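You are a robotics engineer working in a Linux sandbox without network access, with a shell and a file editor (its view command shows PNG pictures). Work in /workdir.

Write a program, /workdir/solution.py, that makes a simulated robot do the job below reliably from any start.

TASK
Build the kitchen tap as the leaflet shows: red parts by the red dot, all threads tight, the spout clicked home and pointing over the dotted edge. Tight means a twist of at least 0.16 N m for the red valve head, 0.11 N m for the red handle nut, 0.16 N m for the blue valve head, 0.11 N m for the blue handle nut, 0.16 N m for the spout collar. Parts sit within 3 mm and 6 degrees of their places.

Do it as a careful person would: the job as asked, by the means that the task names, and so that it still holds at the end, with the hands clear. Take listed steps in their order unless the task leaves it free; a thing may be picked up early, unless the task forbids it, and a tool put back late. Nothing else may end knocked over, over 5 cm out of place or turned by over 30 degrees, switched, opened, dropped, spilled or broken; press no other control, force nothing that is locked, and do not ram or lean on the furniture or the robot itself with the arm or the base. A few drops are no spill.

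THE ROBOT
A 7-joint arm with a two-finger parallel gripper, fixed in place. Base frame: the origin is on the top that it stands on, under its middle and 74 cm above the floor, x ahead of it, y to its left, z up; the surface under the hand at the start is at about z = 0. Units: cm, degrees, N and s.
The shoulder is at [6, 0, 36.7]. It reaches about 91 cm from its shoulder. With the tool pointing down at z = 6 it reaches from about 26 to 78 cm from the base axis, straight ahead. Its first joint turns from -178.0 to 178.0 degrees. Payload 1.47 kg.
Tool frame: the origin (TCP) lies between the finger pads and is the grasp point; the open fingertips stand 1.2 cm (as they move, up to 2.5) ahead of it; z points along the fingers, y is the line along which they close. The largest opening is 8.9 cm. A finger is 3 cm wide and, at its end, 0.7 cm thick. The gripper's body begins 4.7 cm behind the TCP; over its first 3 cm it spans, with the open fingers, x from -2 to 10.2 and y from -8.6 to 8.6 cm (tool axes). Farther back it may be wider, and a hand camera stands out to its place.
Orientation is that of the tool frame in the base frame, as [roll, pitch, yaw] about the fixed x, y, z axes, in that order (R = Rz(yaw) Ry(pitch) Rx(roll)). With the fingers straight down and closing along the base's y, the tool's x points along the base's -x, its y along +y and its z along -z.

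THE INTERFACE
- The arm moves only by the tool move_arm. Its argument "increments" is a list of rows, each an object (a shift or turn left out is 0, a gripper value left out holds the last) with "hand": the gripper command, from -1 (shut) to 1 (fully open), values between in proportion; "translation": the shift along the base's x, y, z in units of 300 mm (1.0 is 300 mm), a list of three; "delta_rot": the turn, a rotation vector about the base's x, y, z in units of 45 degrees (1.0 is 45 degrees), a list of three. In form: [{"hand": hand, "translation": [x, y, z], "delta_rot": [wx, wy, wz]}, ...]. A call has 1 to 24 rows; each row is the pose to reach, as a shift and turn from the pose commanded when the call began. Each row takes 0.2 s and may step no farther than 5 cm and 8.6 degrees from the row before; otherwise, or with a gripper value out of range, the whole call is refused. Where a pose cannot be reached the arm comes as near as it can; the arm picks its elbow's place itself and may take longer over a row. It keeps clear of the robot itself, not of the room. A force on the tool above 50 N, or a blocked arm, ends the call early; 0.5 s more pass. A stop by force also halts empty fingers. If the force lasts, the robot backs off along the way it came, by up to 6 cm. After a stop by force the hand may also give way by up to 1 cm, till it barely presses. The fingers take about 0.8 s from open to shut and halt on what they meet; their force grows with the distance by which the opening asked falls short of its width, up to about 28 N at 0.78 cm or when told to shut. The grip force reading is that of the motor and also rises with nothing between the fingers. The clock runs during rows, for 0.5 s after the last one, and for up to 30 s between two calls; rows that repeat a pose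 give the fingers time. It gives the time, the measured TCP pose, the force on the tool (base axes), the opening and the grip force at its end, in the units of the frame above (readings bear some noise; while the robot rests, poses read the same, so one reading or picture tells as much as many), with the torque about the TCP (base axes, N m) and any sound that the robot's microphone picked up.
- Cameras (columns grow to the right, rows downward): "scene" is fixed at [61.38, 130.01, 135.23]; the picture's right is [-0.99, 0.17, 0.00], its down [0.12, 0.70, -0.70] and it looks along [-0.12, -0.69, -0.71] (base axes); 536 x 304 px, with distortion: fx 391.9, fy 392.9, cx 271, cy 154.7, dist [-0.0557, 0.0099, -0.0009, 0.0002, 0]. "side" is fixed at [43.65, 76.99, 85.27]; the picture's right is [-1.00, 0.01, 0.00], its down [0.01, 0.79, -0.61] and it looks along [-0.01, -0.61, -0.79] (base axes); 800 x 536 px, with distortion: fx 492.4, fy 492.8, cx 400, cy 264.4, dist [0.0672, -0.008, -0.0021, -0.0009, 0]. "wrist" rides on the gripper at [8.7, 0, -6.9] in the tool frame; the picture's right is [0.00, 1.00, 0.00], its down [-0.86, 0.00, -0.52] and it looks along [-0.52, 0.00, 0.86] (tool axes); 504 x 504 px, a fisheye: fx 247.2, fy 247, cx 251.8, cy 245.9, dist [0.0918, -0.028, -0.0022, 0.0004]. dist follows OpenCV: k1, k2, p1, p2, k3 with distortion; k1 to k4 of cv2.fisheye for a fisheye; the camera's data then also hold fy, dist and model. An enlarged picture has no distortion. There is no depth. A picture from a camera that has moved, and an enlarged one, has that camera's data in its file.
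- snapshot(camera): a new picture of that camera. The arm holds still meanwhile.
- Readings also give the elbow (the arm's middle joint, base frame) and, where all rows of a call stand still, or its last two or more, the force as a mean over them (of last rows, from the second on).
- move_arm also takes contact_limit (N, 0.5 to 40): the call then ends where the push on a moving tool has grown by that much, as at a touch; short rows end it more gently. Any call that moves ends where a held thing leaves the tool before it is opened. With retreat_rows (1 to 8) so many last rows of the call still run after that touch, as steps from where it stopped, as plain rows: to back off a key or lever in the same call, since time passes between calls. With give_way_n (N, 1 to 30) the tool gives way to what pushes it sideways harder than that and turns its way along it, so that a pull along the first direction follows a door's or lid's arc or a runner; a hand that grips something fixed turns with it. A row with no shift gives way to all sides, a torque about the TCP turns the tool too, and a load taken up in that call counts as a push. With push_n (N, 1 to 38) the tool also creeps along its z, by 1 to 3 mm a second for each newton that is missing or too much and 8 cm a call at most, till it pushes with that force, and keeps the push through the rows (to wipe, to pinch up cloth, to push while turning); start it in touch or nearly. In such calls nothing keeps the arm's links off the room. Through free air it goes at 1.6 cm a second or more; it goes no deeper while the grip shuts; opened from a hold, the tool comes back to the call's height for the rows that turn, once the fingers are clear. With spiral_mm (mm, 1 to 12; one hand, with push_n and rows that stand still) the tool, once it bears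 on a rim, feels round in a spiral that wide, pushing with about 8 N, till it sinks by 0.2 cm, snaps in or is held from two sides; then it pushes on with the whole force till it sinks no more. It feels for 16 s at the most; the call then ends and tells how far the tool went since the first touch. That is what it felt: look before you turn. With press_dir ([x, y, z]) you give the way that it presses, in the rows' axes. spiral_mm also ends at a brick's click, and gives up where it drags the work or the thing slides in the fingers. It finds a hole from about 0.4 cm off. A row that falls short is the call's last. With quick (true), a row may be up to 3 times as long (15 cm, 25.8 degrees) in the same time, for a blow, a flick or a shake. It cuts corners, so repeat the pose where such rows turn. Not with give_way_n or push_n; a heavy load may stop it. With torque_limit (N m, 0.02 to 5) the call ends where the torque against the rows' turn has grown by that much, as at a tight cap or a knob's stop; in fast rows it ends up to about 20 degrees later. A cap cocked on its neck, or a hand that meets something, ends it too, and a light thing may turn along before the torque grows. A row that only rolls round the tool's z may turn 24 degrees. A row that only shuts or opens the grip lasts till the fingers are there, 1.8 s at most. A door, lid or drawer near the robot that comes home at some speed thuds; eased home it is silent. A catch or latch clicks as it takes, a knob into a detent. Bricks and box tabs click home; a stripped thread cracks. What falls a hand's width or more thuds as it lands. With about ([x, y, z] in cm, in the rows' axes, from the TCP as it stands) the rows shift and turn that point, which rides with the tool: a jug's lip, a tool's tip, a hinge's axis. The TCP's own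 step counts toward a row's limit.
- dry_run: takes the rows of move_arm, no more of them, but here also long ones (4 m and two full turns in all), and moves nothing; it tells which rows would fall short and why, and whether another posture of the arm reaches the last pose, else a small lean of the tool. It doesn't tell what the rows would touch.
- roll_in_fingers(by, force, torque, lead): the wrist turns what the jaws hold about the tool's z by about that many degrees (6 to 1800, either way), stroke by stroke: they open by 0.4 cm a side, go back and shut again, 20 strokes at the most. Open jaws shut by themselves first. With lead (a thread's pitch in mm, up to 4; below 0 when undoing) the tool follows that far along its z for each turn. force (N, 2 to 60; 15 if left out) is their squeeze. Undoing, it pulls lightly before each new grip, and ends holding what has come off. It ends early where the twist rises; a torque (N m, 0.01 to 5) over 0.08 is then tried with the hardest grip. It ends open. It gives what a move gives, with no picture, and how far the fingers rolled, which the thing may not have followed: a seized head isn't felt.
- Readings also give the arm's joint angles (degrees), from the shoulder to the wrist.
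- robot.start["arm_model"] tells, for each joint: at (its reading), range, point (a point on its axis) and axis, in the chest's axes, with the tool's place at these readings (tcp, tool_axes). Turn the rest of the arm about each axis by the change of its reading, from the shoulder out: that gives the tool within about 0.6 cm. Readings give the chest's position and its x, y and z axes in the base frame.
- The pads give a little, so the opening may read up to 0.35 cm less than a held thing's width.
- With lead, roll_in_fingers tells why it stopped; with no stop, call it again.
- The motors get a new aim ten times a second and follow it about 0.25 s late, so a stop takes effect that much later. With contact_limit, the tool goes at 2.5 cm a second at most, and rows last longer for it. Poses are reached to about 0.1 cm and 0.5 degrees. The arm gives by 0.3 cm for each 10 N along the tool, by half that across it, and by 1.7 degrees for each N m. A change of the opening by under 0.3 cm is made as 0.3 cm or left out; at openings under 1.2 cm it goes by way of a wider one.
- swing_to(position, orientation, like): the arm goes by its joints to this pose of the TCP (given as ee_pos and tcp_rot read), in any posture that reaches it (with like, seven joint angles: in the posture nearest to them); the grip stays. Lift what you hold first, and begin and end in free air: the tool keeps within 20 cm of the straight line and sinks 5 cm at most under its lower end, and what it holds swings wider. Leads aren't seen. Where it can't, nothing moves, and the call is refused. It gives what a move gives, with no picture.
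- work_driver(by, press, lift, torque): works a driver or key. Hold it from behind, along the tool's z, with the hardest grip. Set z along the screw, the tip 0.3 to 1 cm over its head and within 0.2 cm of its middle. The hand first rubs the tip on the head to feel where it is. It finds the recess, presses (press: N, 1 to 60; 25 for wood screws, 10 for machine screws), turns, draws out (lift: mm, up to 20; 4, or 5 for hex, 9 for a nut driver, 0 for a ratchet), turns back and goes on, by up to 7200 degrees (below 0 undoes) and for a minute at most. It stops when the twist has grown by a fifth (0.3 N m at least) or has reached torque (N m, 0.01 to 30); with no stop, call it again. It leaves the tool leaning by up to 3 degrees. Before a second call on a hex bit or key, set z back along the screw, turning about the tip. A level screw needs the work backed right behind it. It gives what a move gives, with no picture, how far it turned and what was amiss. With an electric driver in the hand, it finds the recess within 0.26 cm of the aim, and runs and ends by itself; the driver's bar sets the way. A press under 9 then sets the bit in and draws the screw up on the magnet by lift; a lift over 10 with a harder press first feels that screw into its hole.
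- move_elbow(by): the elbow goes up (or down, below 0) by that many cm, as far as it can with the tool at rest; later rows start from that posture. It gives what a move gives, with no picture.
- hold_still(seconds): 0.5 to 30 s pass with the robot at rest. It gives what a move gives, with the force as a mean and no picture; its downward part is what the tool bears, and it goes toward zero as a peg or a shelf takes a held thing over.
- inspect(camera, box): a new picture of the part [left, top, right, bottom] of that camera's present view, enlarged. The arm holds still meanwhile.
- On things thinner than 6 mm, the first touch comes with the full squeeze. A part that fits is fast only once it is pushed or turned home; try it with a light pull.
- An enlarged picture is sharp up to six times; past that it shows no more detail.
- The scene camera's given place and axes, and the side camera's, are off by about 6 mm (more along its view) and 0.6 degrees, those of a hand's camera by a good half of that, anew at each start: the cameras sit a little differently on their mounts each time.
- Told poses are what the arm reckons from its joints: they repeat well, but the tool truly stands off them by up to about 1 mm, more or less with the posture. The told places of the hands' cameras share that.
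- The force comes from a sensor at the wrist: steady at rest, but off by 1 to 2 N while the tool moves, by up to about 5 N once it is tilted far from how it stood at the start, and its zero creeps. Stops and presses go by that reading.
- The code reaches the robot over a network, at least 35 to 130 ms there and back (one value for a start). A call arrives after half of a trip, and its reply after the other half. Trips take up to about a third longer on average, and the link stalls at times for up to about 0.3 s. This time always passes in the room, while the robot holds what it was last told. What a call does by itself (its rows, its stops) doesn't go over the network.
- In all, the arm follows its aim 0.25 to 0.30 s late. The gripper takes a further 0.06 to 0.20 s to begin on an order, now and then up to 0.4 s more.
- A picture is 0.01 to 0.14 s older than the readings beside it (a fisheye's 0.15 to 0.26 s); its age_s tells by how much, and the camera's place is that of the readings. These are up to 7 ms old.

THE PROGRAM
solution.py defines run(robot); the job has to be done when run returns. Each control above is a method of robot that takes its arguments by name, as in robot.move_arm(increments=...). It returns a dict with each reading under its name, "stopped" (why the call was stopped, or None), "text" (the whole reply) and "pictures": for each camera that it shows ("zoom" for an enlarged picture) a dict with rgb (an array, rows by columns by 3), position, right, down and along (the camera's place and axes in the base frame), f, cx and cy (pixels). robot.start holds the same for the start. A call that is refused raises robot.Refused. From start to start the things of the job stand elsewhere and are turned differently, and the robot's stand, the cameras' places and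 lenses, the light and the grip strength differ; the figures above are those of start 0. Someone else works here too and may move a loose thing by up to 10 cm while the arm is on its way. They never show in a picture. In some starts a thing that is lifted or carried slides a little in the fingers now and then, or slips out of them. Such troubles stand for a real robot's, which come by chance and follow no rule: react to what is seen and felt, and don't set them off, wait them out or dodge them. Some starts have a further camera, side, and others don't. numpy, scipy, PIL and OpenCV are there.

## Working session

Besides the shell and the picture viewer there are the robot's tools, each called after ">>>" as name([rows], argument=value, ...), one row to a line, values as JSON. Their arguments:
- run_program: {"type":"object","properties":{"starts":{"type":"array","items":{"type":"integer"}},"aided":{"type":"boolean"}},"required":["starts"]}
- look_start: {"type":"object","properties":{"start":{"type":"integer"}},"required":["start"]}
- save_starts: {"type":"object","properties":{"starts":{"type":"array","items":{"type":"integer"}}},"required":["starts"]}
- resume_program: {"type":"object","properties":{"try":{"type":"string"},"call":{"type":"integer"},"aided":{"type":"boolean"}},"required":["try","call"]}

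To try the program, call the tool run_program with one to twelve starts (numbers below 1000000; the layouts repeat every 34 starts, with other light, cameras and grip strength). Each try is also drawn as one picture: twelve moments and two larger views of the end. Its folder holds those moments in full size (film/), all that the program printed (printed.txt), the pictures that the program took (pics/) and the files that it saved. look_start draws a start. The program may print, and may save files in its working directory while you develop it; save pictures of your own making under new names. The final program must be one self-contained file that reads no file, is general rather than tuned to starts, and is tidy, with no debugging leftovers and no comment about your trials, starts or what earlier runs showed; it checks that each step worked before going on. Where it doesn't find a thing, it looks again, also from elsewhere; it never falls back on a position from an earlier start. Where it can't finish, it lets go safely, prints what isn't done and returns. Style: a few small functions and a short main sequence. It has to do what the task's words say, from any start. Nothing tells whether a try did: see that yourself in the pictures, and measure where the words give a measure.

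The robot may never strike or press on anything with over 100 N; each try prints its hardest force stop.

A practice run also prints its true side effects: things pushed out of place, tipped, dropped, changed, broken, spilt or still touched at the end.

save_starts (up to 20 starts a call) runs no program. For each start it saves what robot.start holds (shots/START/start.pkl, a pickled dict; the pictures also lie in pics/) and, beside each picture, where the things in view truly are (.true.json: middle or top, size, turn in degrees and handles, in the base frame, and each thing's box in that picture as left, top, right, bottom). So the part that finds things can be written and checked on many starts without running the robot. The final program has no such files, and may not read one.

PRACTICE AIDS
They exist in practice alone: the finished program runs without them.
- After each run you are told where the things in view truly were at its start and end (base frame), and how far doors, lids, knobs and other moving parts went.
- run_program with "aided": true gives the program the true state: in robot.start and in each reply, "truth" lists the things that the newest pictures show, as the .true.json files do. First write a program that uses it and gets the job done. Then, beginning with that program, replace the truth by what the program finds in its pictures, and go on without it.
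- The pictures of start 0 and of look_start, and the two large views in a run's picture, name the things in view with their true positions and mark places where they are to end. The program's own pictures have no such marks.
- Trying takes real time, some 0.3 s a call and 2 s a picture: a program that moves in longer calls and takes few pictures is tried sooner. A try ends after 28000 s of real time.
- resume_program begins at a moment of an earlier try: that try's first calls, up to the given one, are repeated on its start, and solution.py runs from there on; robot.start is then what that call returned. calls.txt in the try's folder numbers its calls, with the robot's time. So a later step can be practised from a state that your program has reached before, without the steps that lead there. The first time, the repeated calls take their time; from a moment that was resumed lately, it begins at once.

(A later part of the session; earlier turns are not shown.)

```bash
cd /workdir; cat src/p1* src/p2*
```

```text
"""Builds the kitchen tap of the leaflet.

Lengths are in cm and angles in degrees. A pose is a 4 x 4 matrix in the base frame; a part's own
frame lies in its middle, with z along its axis, upward as it sits on the tap.
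"""
import collections
import dataclasses
import functools
import itertools

import cv2
import numpy as np
from scipy.spatial.transform import Rotation
import sys; sys.path.insert(0, '/workdir'); from dbg import say, extra, keep, keep_views, state  #D

X, Y, Z = np.eye(3)
FLAT = X + Y
inverse = np.linalg.inv


class Trouble(Exception):
    """A step did not go as it should."""


class Lost(Trouble):
    """A step that there is no point in trying again."""


# ---------------------------------------------------------------- geometry

def norm(v):
    return np.sqrt(np.einsum("...i,...i", v, v))


def unit(v):
    return v / (norm(v)[..., None] + 1e-12)


def wrap(angle, period=360):
    return (angle + period / 2) % period - period / 2


def heading(v):
    return np.degrees(np.arctan2(v[..., 1], v[..., 0]))


def angle_between(a, b):
    return np.degrees(np.arccos(np.clip((unit(a) * unit(b)).sum(-1), -1, 1)))


def shift(v):
    pose = np.tile(np.eye(4), np.shape(v)[:-1] + (1, 1))
    pose[..., :3, 3] = v
    return pose


def turn(axis, angle=1.0):
    vector = np.asarray(angle, float)[..., None] * axis
    pose = np.tile(np.eye(4), vector.shape[:-1] + (1, 1))
    matrices = Rotation.from_rotvec(vector.reshape(-1, 3), degrees=True).as_matrix()
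    pose[..., :3, :3] = matrices.reshape(vector.shape[:-1] + (3, 3))
    return pose


def turn_between(start, end):
    """The rotation vector, in base axes, that leads from one pose to the other."""
    change = end[..., :3, :3] @ np.swapaxes(start[..., :3, :3], -1, -2)
    return Rotation.from_matrix(change).as_rotvec(degrees=True)


def place_of(pose):
    return pose[..., :3, 3]


def axis_of(pose):
    return pose[..., :3, 2]


def tilt_of(pose):
    return angle_between(axis_of(pose), Z)


def carry(pose, points):
    """Points given in the pose's frame, in the outer frame."""
    return points @ np.swapaxes(pose[..., :3, :3], -1, -2) + pose[..., None, :3, 3]


def local(pose, points):
    return (points - pose[:3, 3]) @ pose[:3, :3]


def turned(pose, vector):
    """The pose, turned in place by a rotation vector in base axes."""
    return shift(place_of(pose)) @ turn(vector) @ shift(-place_of(pose)) @ pose


def aligned(pose, axis):
    """The pose, turned the shortest way till its z lies along the axis."""
    hinge = unit(np.cross(axis_of(pose), axis) + 1e-9 * X)
    return turned(pose, hinge * angle_between(axis_of(pose), axis))


def grid(*ranges):
    return np.stack(np.meshgrid(*ranges, indexing="ij"), -1).reshape(-1, len(ranges))


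def disc(radius, step):
    line = np.arange(-round(radius / step), round(radius / step) + 1) * step
    points = grid(line, line, [0.0])
    return points[norm(points) <= radius + step / 2]


def box(pose, half, corner=0.0):
    """An obstacle; with corners rounded by its half width it is a cylinder."""
    return pose, np.array(half, float), corner


def cylinder(pose, radius, low, high):
    return box(pose @ shift(Z * (low + high) / 2), (radius, radius, (high - low) / 2), radius)


def distances(obstacles, points, within=3.0):
    """How far the points lie from the nearest obstacle; beyond the given range it may be infinite."""
    least = np.full(points.shape[:-1], np.inf)
    for pose, half, corner in obstacles:
        near = norm(points - place_of(pose)) < norm(half) + within
        beyond = abs(local(pose, points[near])) - half
        aside = np.maximum(norm(np.maximum(beyond[:, :2] + corner, 0)) - corner, 0)
        least[near] = np.minimum(least[near], np.hypot(aside, np.maximum(beyond[:, 2], 0)))
    return least


def gaps(obstacles, poses, balls):
    """How far each ball (x, y, z, radius), riding on each pose, stays off the table and the obstacles."""
    points = carry(poses, balls[:, :3])
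    return np.minimum(points[..., 2], distances(obstacles, points, balls[:, 3] + 3)) - balls[:, 3]


# ---------------------------------------------------------------- what the things look like

BRASS, RED, BLUE, PLAIN = range(4)
CELL = 0.02
RAY_STEPS = np.geomspace(0.08, 6, 24)[:, None]


class Shape:
    """Sharp edges, round walls whose outline depends on the view, and coloured spots."""

    def __init__(self, spacing=0.1, round_about_z=False):
        self.spacing, self.round_about_z = spacing, round_about_z
        self.edges, self.walls, self.spots = np.zeros((0, 7)), np.zeros((0, 10)), np.zeros((0, 7))
        self.solid, self.centres = None, np.zeros((1, 3))

    def add_line(self, corners, weight=1.0):
        for a, b in zip(np.array(corners[:-1], float), np.array(corners[1:], float)):
            count = int(norm(b - a) / self.spacing) + 1
            points = a + np.outer((np.arange(count) + 0.5) / count, b - a)
            rest = np.tile([*unit(b - a), weight * norm(b - a) / count], (count, 1))
            self.edges = np.vstack([self.edges, np.hstack([points, rest])])

    def add_rim(self, pose, radius, weight=1.0):
        count = max(12, int(2 * np.pi * radius / self.spacing))
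        ring = turn(Z, np.arange(count) * 360 / count)
        weights = np.full((count, 1), weight * 2 * np.pi * radius / count)
        rows = [carry(pose, ring[:, :3, 0] * radius), ring[:, :3, 1] @ pose[:3, :3].T, weights]
        self.edges = np.vstack([self.edges, np.hstack(rows)])

    def add_wall(self, pose, profile, weight=1.0):
        """Profile rows are radius, height and, if the stretch from there on is fainter, its weight."""
        for a, b in zip(profile[:-1], profile[1:]):
            step = np.subtract(b[:2], a[:2])
            count = int(norm(step) / self.spacing) + 1
            share = weight * (a[2] if len(a) > 2 else 1) * norm(step) / count
            for k in range(count if step[1] > 0 else 0):
                radius, height = a[:2] + step * (k + 0.5) / count
                centre = place_of(pose) + axis_of(pose) * height
                row = [*centre, *axis_of(pose), radius, *unit(step)[::-1] * [1, -1], share]
                self.walls = np.vstack([self.walls, row])

    def add_spots(self, pose, radius, slope, colour):
        """A ring of spots whose surface faces outward (slope 0), up (90) or down (-90)."""
        ring = turn(Z, np.arange(0, 360, 30))[:, :3, 0]
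        normals = ring * np.cos(np.radians(slope)) + Z * np.sin(np.radians(slope))
        rows = [carry(pose, ring * radius), normals @ pose[:3, :3].T, np.full((12, 1), colour)]
        self.spots = np.vstack([self.spots, np.hstack(rows)])

    def set_solid(self, profile):
        """The turned body, one about each of the centres, that hides what lies behind it."""
        solid = np.zeros((1000, 200), np.uint8)
        cv2.fillPoly(solid, [np.int32([[p[0] / CELL, p[1] / CELL + 500] for p in profile])], 1)
        self.solid = cv2.erode(solid, np.ones((5, 5))) > 0

    def hidden(self, points, rays):
        if self.solid is None:
            return np.zeros(len(points), bool)
        nearest = self.centres[norm(points[:, None] - self.centres).argmin(1)]
        along = (points - nearest)[:, None] + rays[:, None] * RAY_STEPS
        rows = np.clip(along[..., 2] / CELL + 500, 0, 999).astype(int)
        columns = np.clip(norm(along[..., :2]) / CELL, 0, 199).astype(int)
        return self.solid[rows, columns].any(1)

    def outline(self, eye):
        """The edges seen from the eye: their points, the directions across them, their weights."""
        centre, axis, (radius, outward, upward, share) = *np.split(self.walls[:, :6], 2, 1), self.walls[:, 6:].T
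        height = ((eye - centre) * axis).sum(1)
        facing = eye - centre - axis * height[:, None]
        cosine = (radius - upward * height / outward) / (norm(facing) + 1e-9)
        rows = [self.edges]
        for side in (-1, 1):
            sine = side * np.sqrt(np.clip(1 - cosine ** 2, 0, 1))
            out = unit(facing) * cosine[:, None] + np.cross(axis, unit(facing)) * sine[:, None]
            points, normals = centre + out * radius[:, None], out * outward[:, None] + axis * upward[:, None]
            tangents = np.cross(normals, unit(eye - points))
            rising = abs((tangents * (axis * outward[:, None] - out * upward[:, None])).sum(1))
            weights = share * np.where(self.round_about_z, rising, np.maximum(rising, 0.7))
            rows.append(np.column_stack([points, tangents, weights])[abs(cosine) < 1])
        points, tangents, weights = np.split(np.vstack(rows), [3, 6], 1)
        rays = unit(eye - points)
        across = np.cross(tangents, rays)
        seen = ~self.hidden(points, rays)
        return points[seen], unit(across)[seen], (weights[:, 0] * norm(across))[seen]

    def visible_spots(self, eye):
        rays = unit(eye - self.spots[:, :3])
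        seen = ((rays * self.spots[:, 3:6]).sum(1) > 0.3) & ~self.hidden(self.spots[:, :3], rays)
        return self.spots[seen, :3], self.spots[seen, 6].astype(int)


def turned_shape(profile, rims, spots, wall=1.0):
    """A part made on a lathe. Heights count from its foot; rims are (radius, height, weight)."""
    shape = Shape(round_about_z=True)
    shape.foot = -max(p[1] for p in profile) / 2
    shape.profile = [(p[0], p[1] + shape.foot, *p[2:]) for p in profile]
    shape.add_wall(np.eye(4), shape.profile, wall)
    shape.set_solid(shape.profile)
    for radius, height, weight in rims:
        shape.add_rim(shift(Z * (height + shape.foot)), radius, weight)
    for radius, height, slope, colour in spots:
        shape.add_spots(shift(Z * (height + shape.foot)), radius, slope, colour)
    return shape


def head_shape(colour):
    return turned_shape(
        [(0, 1), (1.24, 1), (1.24, 0), (1.6, 0), (1.6, 1), (1.45, 1, 0), (1.45, 2.7), (1.1, 2.7), (1.1, 3.4),
         (0.94, 3.6), (0.6, 3.6), (0.6, 4.1), (0.45, 4.1), (0.45, 5.7), (0.29, 5.7), (0.29, 6.52), (0.2, 6.6), (0, 6.6)],
        [(1.25, 0, 1), (1.59, 0.02, 1), (1.59, 0.99, 0.5), (1.1, 2.7, 0.7), (1.1, 3.4, 0.5), (0.94, 3.6, 0.5),
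         (0.6, 3.6, 0.7), (0.59, 4.06, 0.5), (0.44, 5.66, 0.7), (0.21, 6.6, 1)],
        [(1.6, 0.5, 0, BRASS), (1.45, 1.8, 0, BRASS), (1.3, 2.7, 90, BRASS), (0.45, 4.9, 0, BRASS),
         (1.42, 0, -90, BRASS), (1.1, 3.0, 0, colour), (1.1, 3.2, 0, colour), (0.8, 3.6, 90, colour)])


def nut_shape(colour):
    return turned_shape(
        [(0, 1), (0.3, 1), (0.3, 0), (1.12, 0, 0.5), (1.12, 1), (1.04, 1.05), (1.04, 1.3), (0.8, 1.46),
         (0.4, 1.57), (0, 1.6)],
        [(0.32, 0, 1), (1.12, 0, 0.7), (1.06, 1.05, 0.7), (1.04, 1.3, 1)],
        [(0.8, 1.46, 60, colour), (0.5, 1.55, 75, colour), (1.04, 1.2, 0, colour), (0.7, 0, -90, PLAIN)])


def handle_shape():
    shape = turned_shape([(0.5, 0), (1.05, 0, 0.3), (1.05, 1.55), (1, 1.6), (0.5, 1.6)],
                         [(0.5, 1.6, 2), (1.04, 1.58, 1), (0.5, 0, 1), (1.02, 0.03, 0.3)], [(0.8, 1.6, 90, PLAIN)])
    shape.round_about_z = False
    ball = [(0.52 * np.sin(a), 2.3 - 0.52 * np.cos(a)) for a in np.linspace(0.7, 3.1, 14)]
    for spin in range(0, 360, 90):
        shape.add_wall(turn(Z, spin) @ shift(Z * 0.15) @ turn(Y, 90), [(0.33, 1.1)] + ball, 0.6)
    return shape


def spout_bend(angle):
    return shift(X * 5) @ turn(Y, angle) @ shift(X * -5)


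def spout_shape(stem_only):
    """The spout's frame lies where its stem begins to bend, with x towards the outlet."""
    shape = Shape(0.25, stem_only)
    shape.foot = -13.5
    shape.add_wall(np.eye(4), [(0.83, -9.7), (0.83, 0)])
    if stem_only:
        return shape
    for angle in np.arange(3.75, 180, 7.5):
        shape.add_wall(spout_bend(angle), [(0.83, -0.33), (0.83, 0.33)])
    shape.add_wall(shift(X * 10), [(1.03, -2.13), (1.03, -0.44)])
    for height in (-2.13, -0.44):
        shape.add_rim(shift([10, 0, height]), 1.03, 0.4)
    return shape


SOCKET_PITCH, DECK, SHOULDER, MOUTH = 9.0, 4.5, 7.1, 8.2
BOARD = np.array([13, 12, 1.2])
LEAFLET_LEAN = turn(X, 29)
DOT = np.array([9.1, 5.08, DECK])


def rectangle(half_x, half_y, corner=0.0):
    """A rectangle without its rounded corners."""
    shape = Shape(0.3)
    for side in (-1, 1):
        shape.add_line([(corner - half_x, side * half_y, 0), (half_x - corner, side * half_y, 0)])
        shape.add_line([(side * half_x, corner - half_y, 0), (side * half_x, half_y - corner, 0)])
    return shape


def leaflet_shape():
    shape = Shape(0.5)
    shape.add_line(carry(LEAFLET_LEAN, np.array([(-21, 0, 30), (-21, 0, 0), (21, 0, 0), (21, 0, 30)])))
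    return shape


def tap_shape(with_sockets):
    """The body, with x from the blue to the red socket and y towards the dots; z counts from the table."""
    shape = Shape() if with_sockets else rectangle(13.5, 6, 0.8)
    shape.edges[:, :3] += [0, 1.14, DECK - 0.12]
    shape.centres = np.outer([-1, 0, 1], X * SOCKET_PITCH)
    profile = [(0, DECK), (1.5, DECK), (1.5, 7), (1.4, SHOULDER), (1.18, SHOULDER), (1.18, 8.1), (1.1, MOUTH),
               (0.935, MOUTH), (0.935, 5), (0, 5)]
    shape.set_solid(profile)
    for centre in shape.centres if with_sockets else ():
        shape.add_wall(shift(centre), profile[1:3])
        for radius, height, weight in [(0.935, MOUTH, 2), (1.5, 7, 0.5), (1.5, DECK, 0.7)]:
            shape.add_rim(shift(centre + Z * height), radius, weight)
    for side, colour in ((-1, BLUE), (1, RED)):
        shape.add_rim(shift(DOT * [side, 1, 1]), 0.75, 1 if with_sockets else 3)
    return shape


SHAPES = {
    "rosette": turned_shape(
        [(1.56, 0), (2.8, 0), (2.8, 0.83), (2.5, 1), (2, 1.1), (1.56, 1.11)],
        [(1.56, 1.11, 1.5), (2.8, 0.83, 1), (1.56, 0, 1), (2.8, 0, 0.3)], [(2.1, 1.1, 90, PLAIN)], 0.4),
    "plunger": turned_shape(
        [(0, 0), (0.86, 0), (0.86, 0.86), (0.3, 0.86), (0.3, 3.68), (0.2, 3.8), (0, 3.8)],
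        [(0.86, 0.04, 0.6), (0.86, 0.48, 0.5), (0.86, 0.86, 1), (0.3, 3.68, 1), (0.2, 3.8, 0.5)],
        [(0.6, 0.86, 90, BRASS), (0.3, 2, 0, BRASS), (0.3, 3, 0, BRASS)]),
    "gasket": turned_shape(
        [(1.23, 0), (1.5, 0), (1.5, 0.3), (1.23, 0.3)],
        [(1.23, 0.27, 1), (1.23, 0.03, 1), (1.5, 0.03, 1), (1.5, 0.27, 1)], [(1.37, 0.3, 90, RED)]),
    "red head": head_shape(RED),
    "blue head": head_shape(BLUE),
    "collar": turned_shape(
        [(1.24, 0), (1.8, 0), (1.8, 1.14), (1.34, 1.88), (1, 1.88), (0.93, 1), (1.24, 1)],
        [(1, 1.88, 1.5), (1.34, 1.88, 1.5), (1.8, 1.14, 0.7), (1.8, 0, 0.5), (1.24, 0, 1), (0.95, 1, 0.5)],
        [(1.17, 1.88, 90, PLAIN), (1.8, 0.6, 0, PLAIN), (1.5, 0, -90, PLAIN)], 0.4),
    "shroud": turned_shape(
        [(1.85, 0), (2.14, 0), (2.04, 3), (1.98, 3.9), (1.87, 4.45), (1.7, 4.9), (1.34, 5.5), (0.7, 5.5), (0.7, 5),
         (1.2, 5), (1.7, 3)],
        [(1.34, 5.5, 1.5), (0.7, 5.5, 1.5), (2.14, 0, 0.5), (1.9, 0, 1)],
        [(1, 5.5, 90, PLAIN), (2.1, 2, 0, PLAIN)], 0.5),
    "handle": handle_shape(),
    "red nut": nut_shape(RED),
    "blue nut": nut_shape(BLUE),
    "spout": spout_shape(False),
    "stem": spout_shape(True),
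    "board": rectangle(*BOARD[:2], 1.5),
    "leaflet": leaflet_shape(),
    "deck": tap_shape(False),
    "sockets": tap_shape(True),
}



# ---------------------------------------------------------------- how the parts go together

@dataclasses.dataclass
class Kind:
    """Heights on the tap are those of the part's foot, counted from the table."""
    bulk: list  # cylinders round the part: radius, from and to which height
    tilts: tuple  # at which tilts it may come to rest
    width: float  # between the fingers
    grips: list  # height on the part, and depth between the fingers
    entry: float  # where it first meets the tap
    caught: float  # from where on it may be let go
    seat: float  # where it ends
    probe: tuple  # the opening at which the fingertips land on it, and at which height on it
    twist: float = 0  # N m to which it is screwed down
    lead: float = 0  # mm by which its thread sinks in a turn
    pinch: float = 0  # the opening asked to hold it


HEAD = Kind([(1.6, 0, 2.7), (1.1, 2.7, 3.6), (0.55, 3.6, 6.6)], (0, 92, 106), 3.2, [(1.85, 0.7)],
            9.7, 8.4, 7.4, (0, 6.6), 0.22, 2)
NUT = Kind([(1.13, 0, 1.6)], (0, 38, 90, 180), 2.26, [(0.7, 0.45)], 14, 13.9, 13.1, (0, 1.6), 0.15, 1)
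KINDS = {
    "rosette": Kind([(2.8, 0, 1.1)], (0, 12, 22, 180), 5.6, [(0.65, 0.55)], MOUTH, 6.7, 4.7, (4, 1.1)),
    "plunger": Kind([(0.86, 0, 0.86), (0.3, 0.86, 3.8)], (0, 95), 0.6, [(3.4, 0.7)], MOUTH, 7, 5.9, (0, 3.8)),
    "gasket": Kind([(1.5, 0, 0.3)], (0, 20), 3, [(0.3, 0.4)], MOUTH, 7.85, 7.15, (2.7, 0.3), pinch=2.6),
    "collar": Kind([(1.8, 0, 1.88)], (0, 25, 90, 180), 3.6, [(0.7, 0.5)], MOUTH, 8.4, 7.4, (0, 1.88), 0.22, 2),
    "blue head": HEAD,
    "red head": HEAD,
    "shroud": Kind([(2.14, 0, 5.5)], (0, 20, 92, 180), 4.2, [(2.8, 0.8)], 14, 7.6, 5.85, (1.5, 5.5)),
    "handle": Kind([(2.8, 0.4, 1.6)], (0, 180), 4.4, [(0.95, 0.7)], 14, 12.6, 11.5, (1.3, 1.6)),
    "blue nut": NUT,
    "red nut": NUT,
    "spout": Kind([(0.83, 0, 13.5)], (0,), 1.66, [(13.5, 0.5), (10, 1)], 9.3, 8.5, 6, (0, 19.3)),
}
BLUE_SIDE, MIDDLE, RED_SIDE = -1, 0, 1
LEAFLET = [
    ("rosette", BLUE_SIDE), ("rosette", MIDDLE), ("rosette", RED_SIDE),
    ("plunger", BLUE_SIDE), ("plunger", RED_SIDE),
    ("gasket", BLUE_SIDE), ("gasket", MIDDLE), ("gasket", RED_SIDE),
    ("collar", MIDDLE), ("blue head", BLUE_SIDE), ("red head", RED_SIDE),
    ("shroud", BLUE_SIDE), ("shroud", RED_SIDE),
    ("handle", BLUE_SIDE), ("handle", RED_SIDE),
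    ("blue nut", BLUE_SIDE), ("red nut", RED_SIDE),
    ("spout", MIDDLE),
]


@dataclasses.dataclass(eq=False)
class Thing:
    name: str
    pose: np.ndarray
    score: float = 1.0
    failures: int = 0

    @property
    def kind(self):
        return KINDS[self.name]

    def obstacles(self):
        if self.name == "handle":
            return [box(self.pose @ turn(Z, 45), (2.15, 2.15, 0.8), 0.5)]
        foot = self.pose @ shift(Z * SHAPES[self.name].foot)
        bends = np.arange(15, 200, 30) if self.name == "spout" else ()
        return ([cylinder(foot, *piece) for piece in self.kind.bulk]
                + [cylinder(self.pose @ spout_bend(angle), 0.9, -1.4, 1.4) for angle in bends])

    def balls(self):
        """Balls along the axes of its obstacles."""
        return np.array([[*carry(pose, Z[None] * height)[0], half[0]] for pose, half, _ in self.obstacles()
                         for height in np.linspace(-1, 1, int(half[2]) + 2) * max(half[2] - half[0], 0)])

    def hull(self):
        """Small balls all over its obstacles."""
        ring = turn(Z, np.arange(0, 360, 45))[:, :3, 0]
        points = np.vstack([carry(pose, ring * half[0] + Z * height) for pose, half, _ in self.obstacles()
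                            for height in np.linspace(-1, 1, int(half[2] / 1.5) + 2) * half[2]])
        return np.column_stack([points, np.full(len(points), 0.2)])


def obstacles_of(things):
    return [obstacle for thing in things for obstacle in thing.obstacles()]
```

```bash
cd /workdir; cat src/p5* src/p6* src/p7*
```

```text
# ---------------------------------------------------------------- the arm and the room it needs

FOOT, SHOULDER_JOINT = X * 6, np.array([6, 0, 36.7])
DOWN = turn(X, 180)
WIDEST = 8.9


def fingertip(opening):
    """How far the fingertips stand ahead of the TCP."""
    return np.sqrt(5.5 ** 2 - ((opening - 1.9) / 2) ** 2) - 2.98


def hand_balls(opening):
    """Balls that fill the fingers, the hand and the wrist, with a margin that grows towards the wrist."""
    pad, tip = opening / 2, fingertip(opening)
    half = np.vstack([
        grid(np.linspace(-1.5, 1.5, 7), [pad + 0.05], [tip], [0.01]), grid([-1.5, 0, 1.5], [pad + 0.7], [tip], [0.01]),
        grid([-0.85, 0.85], [pad + 0.65], [tip - 0.8], [0.65]),
        grid([-0.8, 0.8], [pad + 0.95], [tip - 1.8, tip - 3], [1]),
        grid([-0.5, 0.5], [pad + 1.7], [tip - 4.4], [1.5]),
        grid([0], [pad + 2.4], [-3.9], [1.9]), grid([0], [pad / 2 + 4.4], [-6.5], [2.4]),
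        grid([-0.3, 2], [1.2, 3.7], [-6.7], [2.1]), grid([0.8], [2.5], [-9, -12], [3.6]),
        grid([-4.9], [1.2], [-9.5, -11.7], [2.5]), grid([6], [0.5], [-7.8, -10.5], [2]),
        grid([9.3], [0.5], [-7.8], [2.2]), grid([0], [0], [-16, -21], [6]), grid([0], [0], [-30], [10])])
    return np.vstack([half, (half * [1, -1, 1, 1])[half[:, 1] > 0]])


def polar(pose):
    """Reach, bearing and height from the arm's foot, the tool's lean (two figures) and its twist."""
    out = place_of(pose) - FOOT
    own = turn(Z, -heading(out)) @ pose @ DOWN
    lean = unit(np.cross(Z, axis_of(own))) * tilt_of(own)[..., None]
    twist = heading((turn(-lean) @ own)[..., :3, 0])
    return np.stack([norm(out[..., :2]), heading(out), out[..., 2], lean[..., 0], lean[..., 1], twist], -1)


def from_polar(rows):
    reach, bearing, height, _, _, twist = rows.T
    out = shift(np.outer(reach, X) + np.outer(height, Z))
    return shift(FOOT) @ turn(Z, bearing) @ out @ turn(rows[:, 3:] * [1, 1, 0]) @ turn(Z, twist) @ DOWN


def effort(poses):
    """How awkward each pose is for the arm; infinite where it is surely out of reach."""
    wrist = place_of(poses) - 27 * axis_of(poses)
    near, far = norm((wrist - FOOT)[..., :2]), norm(wrist - SHOULDER_JOINT)
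    _, _, _, aside, inward, twist = np.moveaxis(polar(poses), -1, 0)
    cost = (np.maximum(21 - near, 0) / 2) ** 2 + (np.maximum(far - 68, 0) / 2) ** 2
    cost += (twist / 130) ** 4 + (twist / 200) ** 2 + (aside / 45) ** 2 + (inward / 55) ** 2
    return np.where((near > 15) & (far < 76) & (abs(twist) < 165) & (np.hypot(aside, inward) < 66), cost, np.inf)


def line(start, end, step=4.5):
    """Poses along the straight way, without the start."""
    way, spin = place_of(end) - place_of(start), turn_between(start, end)
    count = int(max(norm(way) / step, norm(spin) / min(8, 4 * step))) + 1
    return np.array([shift(way * k / count) @ turned(start, spin * k / count) for k in range(1, count + 1)])


def arch(start, end, height):
    """Poses along the way up to this height, round the arm's foot and down."""
    first, last = polar(start), polar(end)
    corners = [first, first.copy(), last.copy(), last]
    corners[1][2], corners[2][2] = max(first[2], height), max(last[2], height)
    rows = []
    for a, b in zip(corners[:-1], corners[1:]):
        reach, bearing, rise, *lean, twist = b - a
        length = norm(np.array([reach, rise, np.radians(bearing) * max(a[0], b[0])]))
        angle = np.hypot(norm(np.array(lean)), abs(bearing + twist)) + 0.3 * min(abs(bearing), abs(twist))
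        count = int(max(length / 4, angle / 6.5) + 0.99)
        rows += [a + (b - a) * k / count for k in range(1, count + 1)] + [b] * (count > 0)
    return from_polar(np.array(rows + [last]))


def backed(pose, distance):
    return pose @ shift(-Z * distance)


def free_way(start, end, obstacles, balls):
    """The lowest way that keeps clear of the obstacles, and over things that may have been moved."""
    ends = gaps(obstacles, np.array([start, end]), balls).min(0)
    margin, best = np.minimum(ends - 0.1, 1.5), (np.inf, None)
    for height, before, after in sorted(itertools.product(range(10, 50, 3), (0, 6, 12), (0, 6, 12)), key=sum):
        first, last = backed(start, before), backed(end, after)
        middle = arch(first, last, height)
        way = np.concatenate([line(start, first)[:before], middle, line(last, end)[:after]])
        corners = np.concatenate([[start], way])
        between = shift(np.diff(place_of(corners), axis=0) / 2) @ corners[:-1]
        low = (carry(middle, balls[:, :3])[..., 2] - balls[:, 3]).min(1) < 8
        aside = [norm((place_of(middle) - place_of(pose))[:, :2]) > 3 for pose in (first, last)]
        lack = (margin - gaps(obstacles, np.concatenate([way, between]), balls)).max() + (low & aside[0] & aside[1]).any()
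        lack += 0.7 * np.isinf(effort(middle)).any()
        if lack <= 0:
            return way
        best = min(best, (lack, way), key=lambda option: option[0])
    if best[0] > 1.4:
        raise Trouble("there is no free way for the arm")
    return best[1]


class Arm:
    """The robot's controls in terms of poses. What it holds is kept as a thing in the tool's frame."""

    def __init__(self, robot):
        self.robot, self.asked, self.mount, self.held = robot, WIDEST, np.eye(4), None
        self.note(robot.start)
        self.aim = self.pose
        self.lens = robot.start["pictures"]["wrist"]
        self.camera = inverse(self.pose) @ View(self.lens, 1, self.mount).pose

    def note(self, reply):
        self.reply, self.opening, self.force = reply, reply["opening"], np.array(reply["force"])
        self.pose = shift(reply["ee_pos"])
        self.pose[:3, :3] = Rotation.from_euler("xyz", reply["tcp_rot"], degrees=True).as_matrix()

    def rows(self, poses):
        return [{"hand": float(np.clip(2 * self.asked / WIDEST - 1, -1, 1)),
                 "translation": ((place_of(pose) - place_of(self.aim)) / 30).tolist(),
                 "delta_rot": (turn_between(self.aim, pose) / 45).tolist()} for pose in poses]

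    def follow(self, poses, **limits):
        """Moves through the poses; tells whether the arm got through them."""
        for first in range(0, len(poses), 24):
            part = poses[first:first + 24]
            self.note(self.robot.move_arm(increments=self.rows(part), **limits))
            short = self.reply["stopped"] or "out of reach" in self.reply["text"]
            self.aim = self.pose if short else part[-1]
            if short:
                say('    short', self.reply['stopped'], extra(self.reply)) if not limits else 0  #D
                return False
        return True

    def go(self, pose, step=4.5, **limits):
        return self.follow(line(self.aim, pose, step), **limits)

    def feel_to(self, pose):
        """Moves slowly; tells whether it got there without a touch."""
        return self.go(pose, 0.35, contact_limit=4)

    def travel(self, pose, obstacles):
        balls = hand_balls(self.opening)
        if not self.follow(free_way(self.aim, pose, obstacles, np.vstack([balls, self.held.hull()]) if self.held else balls)):
            raise Trouble("the arm did not get there")
        if abs(self.reply["joint angles"][2]) > 25:
            self.note(self.robot.move_elbow(by=30))
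        self.settle()

    def trim(self, pose):
        """Takes out what is left of the way to a pose that the arm was sent to."""
        for _ in range(2):
            if norm(place_of(pose - self.pose)) > 0.04 or norm(turn_between(self.pose, pose)) > 0.3:
                self.go(pose @ inverse(self.pose) @ self.aim)

    def is_holding(self):
        return self.opening > 0.2 and self.reply["grasp_force"] > 3

    def settle(self):
        self.note(self.robot.hold_still(seconds=0.5))

    def set_opening(self, opening):
        if opening != self.asked:
            self.asked = opening
            self.follow([self.aim])

    def unwind(self):
        """Rolls the wrist back towards the middle of its range."""
        angle = -self.reply["joint angles"][6]
        self.follow(self.aim @ turn(Z, np.linspace(0, angle, int(abs(angle) / 20) + 2)[1:]))

    def can_follow(self, *stops):
        """Whether a dry run reaches all these poses, one after the other."""
        legs = [arch(a, b, 15) for a, b in zip([self.aim, *stops], stops)]
        poses = [leg[k] for leg in legs for k in np.unique(np.linspace(len(leg) - 1, 0, 24 // len(legs), dtype=int))]
        return "would fall short" not in self.robot.dry_run(increments=self.rows(poses))

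    def sees(self, poses, target, within):
        """Whether, from these poses, the target lies near the picture's middle and not below the fingers."""
        camera = poses @ self.camera
        seen = np.einsum("...i,...ij", target - place_of(camera), camera[..., :3, :3])
        off = angle_between(seen, Z)
        return (off < within) & (off * unit(seen[..., :2])[..., 1] < within / 3.5)

    def look(self, target, radius):
        """An enlarged picture of a ball round the target."""
        seen = local(self.pose @ self.camera, target)
        off = np.radians(angle_between(seen, Z))
        middle = unit(seen[:2]) * off * (1 + self.lens["dist"][0] * off ** 2 + self.lens["dist"][1] * off ** 4)
        middle = middle * self.lens["f"] + [self.lens["cx"], self.lens["cy"]]
        half = max(42, self.lens["f"] * np.arctan(radius / norm(seen)))
        size = np.array(self.lens["rgb"].shape[1::-1])
        middle = np.clip(middle, half, size - half)
        reply = self.robot.inspect(camera="wrist", box=[int(v) for v in (*(middle - half), *(middle + half))])
        balls = hand_balls(self.opening)
        hand = np.column_stack([carry(self.pose, balls[:, :3]), balls[:, 3]])[balls[:, 2] > -7]
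        return View(reply["pictures"]["zoom"], norm(seen), self.mount, hand)


# ---------------------------------------------------------------- looking round

HIGH = 38


def go_high(arm, reach, bearing, twist=0):
    """Takes the hand to a place above everything on the table."""
    pose = from_polar(np.array([[np.clip(reach, 30, 60), bearing, HIGH, 0, 0, twist]]))[0]
    if not arm.follow(arch(arm.aim, pose, HIGH)):
        raise Trouble("the arm did not get above the table")
    if abs(arm.reply["joint angles"][2]) > 25:
        arm.note(arm.robot.move_elbow(by=30))
    arm.settle()


def measure_tap(arm, tap):
    """Fits the tap, and how the camera truly sits on the hand, to close pictures from four sides."""
    decks, sockets = [], []
    go_high(arm, *polar(tap)[:2])
    for twist, lean, distance in ((0, 0, 23), (-85, 15, 21), (85, -15, 21), (0, 0, 14)):
        pose = turn(Z, polar(tap)[1] + twist) @ turn(Y, lean) @ DOWN
        eye = place_of(tap) + Z * MOUTH - pose[:3, :3] @ [-0.35, 0, 0.94] * distance
        arm.travel(shift(eye - place_of(pose @ arm.camera)) @ pose, Bench(tap).obstacles())
        arm.settle()
        decks.append(arm.look(place_of(tap) + Z * DECK, 15))
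        sockets += [arm.look(place_of(Bench(tap).socket(side)) + Z * SHOULDER, 4.5) for side in (-1, 0, 1)]
    tap, _ = fit(SHAPES["deck"], tap, decks, (1, 0.7, 0.4, 0.2, 0.15), ON_TABLE, True)
    for view in sockets:
        view.pose = view.told @ inverse(decks[0].told) @ decks[0].pose
    tap, score = fit(SHAPES["sockets"], tap, sockets, (0.2, 0.15, 0.1, 0.06, 0.04, 0.04), ON_TABLE, True)
    say('tap', place_of(tap), heading(tap[:3, 0]), score)  #D
    return tap, inverse(sockets[0].told) @ sockets[0].pose, score


def find_tap(arm):
    for reach, bearing in itertools.product((38, 55, 30), (0, 35, -35, 70, -70, 110, -110)):
        try:
            go_high(arm, reach, bearing)
            tap, score = tap_in(arm.look(place_of(arm.pose) * FLAT, 26))
            say('tap seen', score)  #D
            if score > 0.28:
                tap, mount, score = measure_tap(arm, tap)
                if score > 0.35:
                    arm.mount = mount
                    return tap
        except Trouble as trouble:
            print("Looking on for the tap:", trouble)
    raise Trouble("the tap's body is nowhere to be seen")


def overview(arm, tap, attempt, targets):
    """Pictures of the targets (place and radius) from a row of viewpoints, which differ with each attempt."""
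    along, across, twist = ((0, 3, 0), (8, 14, 25), (-8, -4, -25))[attempt % 3]
    stations = carry(tap, grid(np.arange(-44, 45, 22) + along, [across], [0]))
    if norm(stations[-1] - place_of(arm.pose)) < norm(stations[0] - place_of(arm.pose)):
        stations = stations[::-1]
    views = []
    for station in stations:
        go_high(arm, norm(station - FOOT) + 2, heading(station - FOOT), twist)
        views += [arm.look(place, radius) for place, radius in targets if arm.sees(arm.pose, place, 50)]
    return views


def survey(arm, bench):
    """Looks over the whole table and lists the loose parts anew."""
    tiles = [(place, 18) for place in carry(bench.tap, grid([-40, -14, 14, 40], [-4, 22], [0]))]
    sides = [(place, 21) for place in carry(bench.tap, grid([-32, 32], [5], [10]))]
    arm.set_opening(WIDEST)
    for _ in range(3):
        views = overview(arm, bench.tap, bench.surveys, tiles + ([] if bench.boards else sides))
        bench.surveys += 1
        keep_views(views, bench)  #D
        if bench.boards or bench.add_fixtures(views):
            return bench.list_parts(views)
    raise Trouble("the boards, the leaflet and the spout are not all to be seen")


def viewpoints(arm, target, distance, obstacles):
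    """Handy poses with a free view of the target from about this distance, the best first."""
    reach, bearing = polar(shift(target))[:2]
    rows = grid(reach + np.arange(-20, 13, 4), bearing + np.degrees(np.arange(-12, 13, 4) / max(reach, 25)),
                target[2] + distance + np.array([-9, -5, 0, 6]), [0], [-15, 0, 15], [-80, -40, 0, 40, 80])
    poses = from_polar(rows[rows[:, 0] > 10])
    rays = place_of(poses @ arm.camera) - target
    cost = effort(poses) + ((norm(rays) - distance) / 4) ** 2 + ((angle_between(rays, Z) - 28) / 15) ** 2
    cost += abs(polar(poses)[:, 5]) / 60
    order = np.argsort(np.where(arm.sees(poses, target, 35), cost, np.inf))[:500]
    poses, rays = poses[order[cost[order] < 30]], rays[order[cost[order] < 30]]
    sight = distances(obstacles, target + unit(rays)[:, None] * np.arange(4, 26)[:, None]).min(1) > 1.2
    clear = (gaps(obstacles, poses, hand_balls(WIDEST)).min(1) > 1.5) & arm.sees(poses, target, 35)
    return [*poses[clear & sight], *poses[clear & ~sight]]


def close_views(arm, bench, thing, count=2):
    """Pictures of a thing from different sides."""
    target, radius = place_of(thing.pose), 5.5
    if thing.name == "spout":
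        target, radius = carry(thing.pose, np.array([[4, 0, -2]]))[0], 12
    arm.set_opening(WIDEST)
    views, tried = [], []
    for pose in viewpoints(arm, target, 14 + radius, bench.obstacles(thing)):
        ray = place_of(pose @ arm.camera) - target
        if len(views) == count or len(tried) > 12:
            break
        if (gaps(thing.obstacles(), pose, hand_balls(WIDEST)).min() > 1.5
                and all(angle_between(ray, view.eye - target) > 35 for view in views)
                and all(norm(place_of(pose - other)) > 5 for other in tried)):
            tried.append(pose)
            if arm.can_follow(pose):
                arm.travel(pose, bench.obstacles())
                views.append(arm.look(target, radius))
    if len(views) < 2:
        raise Trouble(f"the {thing.name} cannot be seen from close by")
    return views


def bed(bench, thing, views):
    """Takes a nearly upright part to stand flat on its floor, if the pictures bear that out."""
    shape, pose = SHAPES[thing.name], aligned(thing.pose, Z)
    pose[2, 3] = bench.floor_heights(place_of(pose)[None])[0] - shape.foot
    pose, score = fit(shape, pose, views, (0.15, 0.08, 0.05), (1, 1, 0.02, 0.001, 0.001, 10))
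    say('  bedded', tilt_of(thing.pose), place_of(pose - thing.pose), thing.score, score)  #D
    if tilt_of(thing.pose) < 30 and score > 0.8 * thing.score and thing.name != "spout":
        thing.pose = pose


def examine(arm, bench, thing):
    """Looks closely at where a thing is thought to be, and notes what is there. Gives the pictures."""
    views = close_views(arm, bench, thing)
    if thing.name == "spout":
        found = [spout_at(thing.pose, 1.2, views)]
    else:
        found = bench.recognise(place_of(thing.pose), views)
    best = max(found, key=evidence, default=None)
    say('  examined', thing.name, local(bench.tap, place_of(thing.pose)), [(t.name, round(t.score, 2), int(tilt_of(t.pose)), round(norm(place_of(t.pose - thing.pose)), 2)) for t in found])  #D
    keep(views, best or thing)  #D
    if best is None or best.score < 0.25:
        bench.loose.remove(thing)
    else:
        thing.name, thing.pose, thing.score = best.name, best.pose, best.score
        bed(bench, thing, views)
    return views


def find(arm, bench, name):
    """A loose part of this name, with close pictures of it. Looks over the table again if need be."""
    for attempt in range(4):
        if attempt:
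            print(f"Looking for the {name} again")
            survey(arm, bench)
        for thing in sorted(bench.loose, key=lambda thing: (thing.failures, -thing.score)):
            if thing.name == name:
                thing.failures += 1
                views = examine(arm, bench, thing)
                if thing in bench.loose and thing.name == name:
                    return thing, views
    raise Lost(f"the {name} is nowhere to be seen")


# ---------------------------------------------------------------- choosing a hold

PLAY = 1.2  # by how much the fingers open wider than what they take


@dataclasses.dataclass
class Plan:
    hold: np.ndarray  # the tool in the part's frame
    goal: np.ndarray  # where the part is taken to
    onto_tap: bool


def holds_of(bench, thing):
    """The ways to hold a part, as deep as its floor allows: poses of the tool in its frame, their leans and costs."""
    spins = np.arange(45, 360, 90) if thing.name == "handle" else np.arange(0, 360, 15)
    leans = [0, *np.outer([-1, 1], [7, 14, 18, *range(22, 140, 8)]).ravel()]
    ways = itertools.product((1, 0.5), (-1.15, -0.9, -0.5, 0, 0.5), spins, leans)
    rows = np.array([(height, depth, share, offset * np.sign(lean), spin, lean, number)
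                     for share, offset, spin, lean in ways if lean or not offset
                     for number, (height, depth) in enumerate(thing.kind.grips)])
    height, depth, share, offset, spin, lean, cost = rows.T
    holds = shift(np.outer(height + SHAPES[thing.name].foot, Z)) @ turn(Z, spin) @ turn(Y, lean) @ DOWN
    holds = holds @ shift(np.outer(offset, X) + np.outer(depth * share - fingertip(thing.kind.width), Z))
    pads = np.outer([-1, 1], thing.kind.width / 2 + np.array([0, 0.7 + PLAY / 2])).ravel()
    tips = carry(thing.pose @ holds, grid(np.linspace(-1.5, 1.5, 25), pads, [fingertip(thing.kind.width)])).reshape(-1, 3)
    sunk = np.maximum(bench.floor_heights(tips) + 0.03 - tips[:, 2], 0).reshape(len(holds), -1).max(1)
    back = sunk / np.maximum(-axis_of(thing.pose @ holds)[:, 2], 0.1)
    share = share - back / depth
    cost = np.where(share > 0.25, cost + (1 - share) ** 2 * 8 + offset ** 2 / 3, np.inf)
    return holds @ shift(np.outer(-back, Z)), lean, cost


def crowding(obstacles, poses, opening):
    """How little room the hand has at each pose; infinite where it would touch something."""
    balls = hand_balls(opening)
    room = gaps(obstacles, poses, balls)
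    wanted = np.where(balls[:, 3] > 0.1, 0.7, 0.05)
    return np.where(room.min(1) > 0, (np.maximum(1 - room / wanted, 0) ** 2).max(1) * 2, np.inf)


def grasps(bench, thing):
    """The holds that are in reach and have room where the thing lies: hold, lean and cost."""
    holds, leans, costs = holds_of(bench, thing)
    poses = thing.pose @ holds
    costs = costs + effort(poses) + (leans / 60) ** 2
    order = np.argsort(costs)[:min(np.isfinite(costs).sum(), 2500)]
    others, everything = ([obstacle for obstacle in obstacles if distances([obstacle], place_of(thing.pose)[None], 45) < 45]
                          for obstacles in (bench.obstacles(thing), bench.obstacles()))
    for obstacles, distance, play in ((others, 0, 0), (everything, 0, PLAY), (everything, 2, PLAY), (everything, 5, PLAY)):
        costs[order] += crowding(obstacles, backed(poses[order], distance), thing.kind.width + play) / 2
        order = order[np.isfinite(costs[order])]
    return [(holds[k], leans[k], costs[k]) for k in order[np.argsort(costs[order])]]


def seats(bench, name, side):
    """The poses in which a part may sit on the tap."""
    spins = {"spout": [0], "handle": range(0, 360, 90)}.get(name, range(0, 360, 15))
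    return bench.seat(name, side) @ turn(Z, spins)


def stands(bench, thing):
    """Poses in which to set a part down on a board or the deck, with their costs.

    It rights itself from a tilt. Failing that it is laid where the hand can lean over it next time.
    """
    spots = [carry(board, grid(*[np.arange(-9, 10, 3)] * 2, [0])) for board in bench.boards]
    spots = np.vstack([*spots, carry(bench.tap, grid([-4.5, 4.5], [4.2], [DECK]))])
    radius, foot = thing.kind.bulk[0][0], SHAPES[thing.name].foot
    room = distances(bench.rails + bench.fixtures + obstacles_of(t for t in bench.loose + bench.fitted if t is not thing),
                     spots + Z * 0.5, 9) - radius
    costs = effort(shift(spots + Z * 3) @ turn(Z, heading(spots - FOOT)) @ DOWN) * 3 + np.maximum(4 - room, 0)
    costs += (norm(spots - place_of(thing.pose)) + norm(spots - place_of(bench.tap))) / 30
    best = [k for k in np.argsort(costs) if room[k] > 1 and costs[k] < 12][:20]
    number, bearing = grid(best, np.arange(0, 360, 15)).astype(int).T
    frames, toppling = shift(spots[number]) @ turn(Z, bearing), np.degrees(np.arctan(-radius / foot))
    poses = [frames @ shift(Z * rise_of(thing.name, tilt)) @ turn(Y, -tilt) for tilt in [*toppling * np.arange(4) / 4, 90]]
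    again = [poses[-1] @ turn(Y, 46) @ DOWN @ turn(Z, twist) @ shift(-Z * 1.5) for twist in (0, 180)]
    again = np.min([effort(pose) + crowding(bench.obstacles(thing), backed(pose, 1.5), 2 * radius + PLAY) for pose in again], 0)
    laying = 14 + again + np.where(room[number] + radius + foot > 1, 0, np.inf)
    return np.vstack(poses), np.hstack([costs[number] + cost for cost in (0, 1, 4, 9, laying)])


def best_goals(bench, thing, hold, poses, costs):
    """Of these goals for the part, the few best for this hold, with their costs."""
    costs, width = costs + effort(poses @ hold), thing.kind.width
    order = np.nonzero(np.isfinite(costs))[0]
    costs[order] += crowding(bench.floors, poses[order] @ hold, width) / 4
    order = np.argsort(costs)[:min(np.isfinite(costs).sum(), 100)]
    obstacles = bench.obstacles(thing)
    for distance, play in ((0, 0), (0, PLAY), (4, PLAY)):
        costs[order] += crowding(obstacles, backed(poses[order] @ hold, distance), width + play) / 2
        order = order[np.isfinite(costs[order])]
    return [(costs[k], poses[k]) for k in order[np.argsort(costs[order])][:3]]


def plans_onto_tap(bench, thing, options, side):
    """A part goes straight onto the tap only if it stands upright, and a threaded one only if it is held upright."""
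    kind = thing.kind
    most_lean = 60 if thing.name == "spout" else 0 if kind.twist else 25
    lift = shift(Z * (kind.caught - kind.seat) * 0.5)
    goals = seats(bench, thing.name, side)
    for hold, lean, cost in [grasp for grasp in options if abs(grasp[1]) <= most_lean and tilt_of(thing.pose) < 6][:60]:
        for further, goal in best_goals(bench, thing, hold, lift @ goals, np.zeros(len(goals))):
            yield cost + 2 * further + abs(lean) / 10, Plan(hold, inverse(lift) @ goal, True)


def plans_to_stand(bench, thing, options):
    goals, known = stands(bench, thing), {}
    for hold, _, cost in options:
        own = turn(Z, -heading(hold[:3, 0] / 1000 - axis_of(hold)))
        key = tuple((own @ hold).round(1).ravel())
        if key not in known and len(known) < 100:
            known[key] = best_goals(bench, thing, own @ hold, *goals)
        for further, goal in known.get(key, ()):
            yield cost + further, Plan(hold, goal @ own, False)


def first_feasible(arm, thing, plans):
    """The cheapest plan that a dry run bears out."""
    failed = []
    for _, plan in sorted(plans, key=lambda option: option[0]):
        stops = np.array([thing.pose @ plan.hold, plan.goal @ plan.hold])
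        if len(failed) < 10 and all(norm(turn_between(stops, other)).max() > 12 for other in failed):
            if arm.can_follow(*stops):
                return plan
            failed.append(stops)
    return None


def plan_for(arm, bench, thing, side):
    """How to take a part onto the tap, or else to where it can be taken anew."""
    options = grasps(bench, thing)
    plan = first_feasible(arm, thing, plans_onto_tap(bench, thing, options, side))
    if plan is None and thing.name != "spout":
        plan = first_feasible(arm, thing, plans_to_stand(bench, thing, options))
    if plan is None:
        raise Trouble(f"there is no room to take the {thing.name}")
    return plan
```

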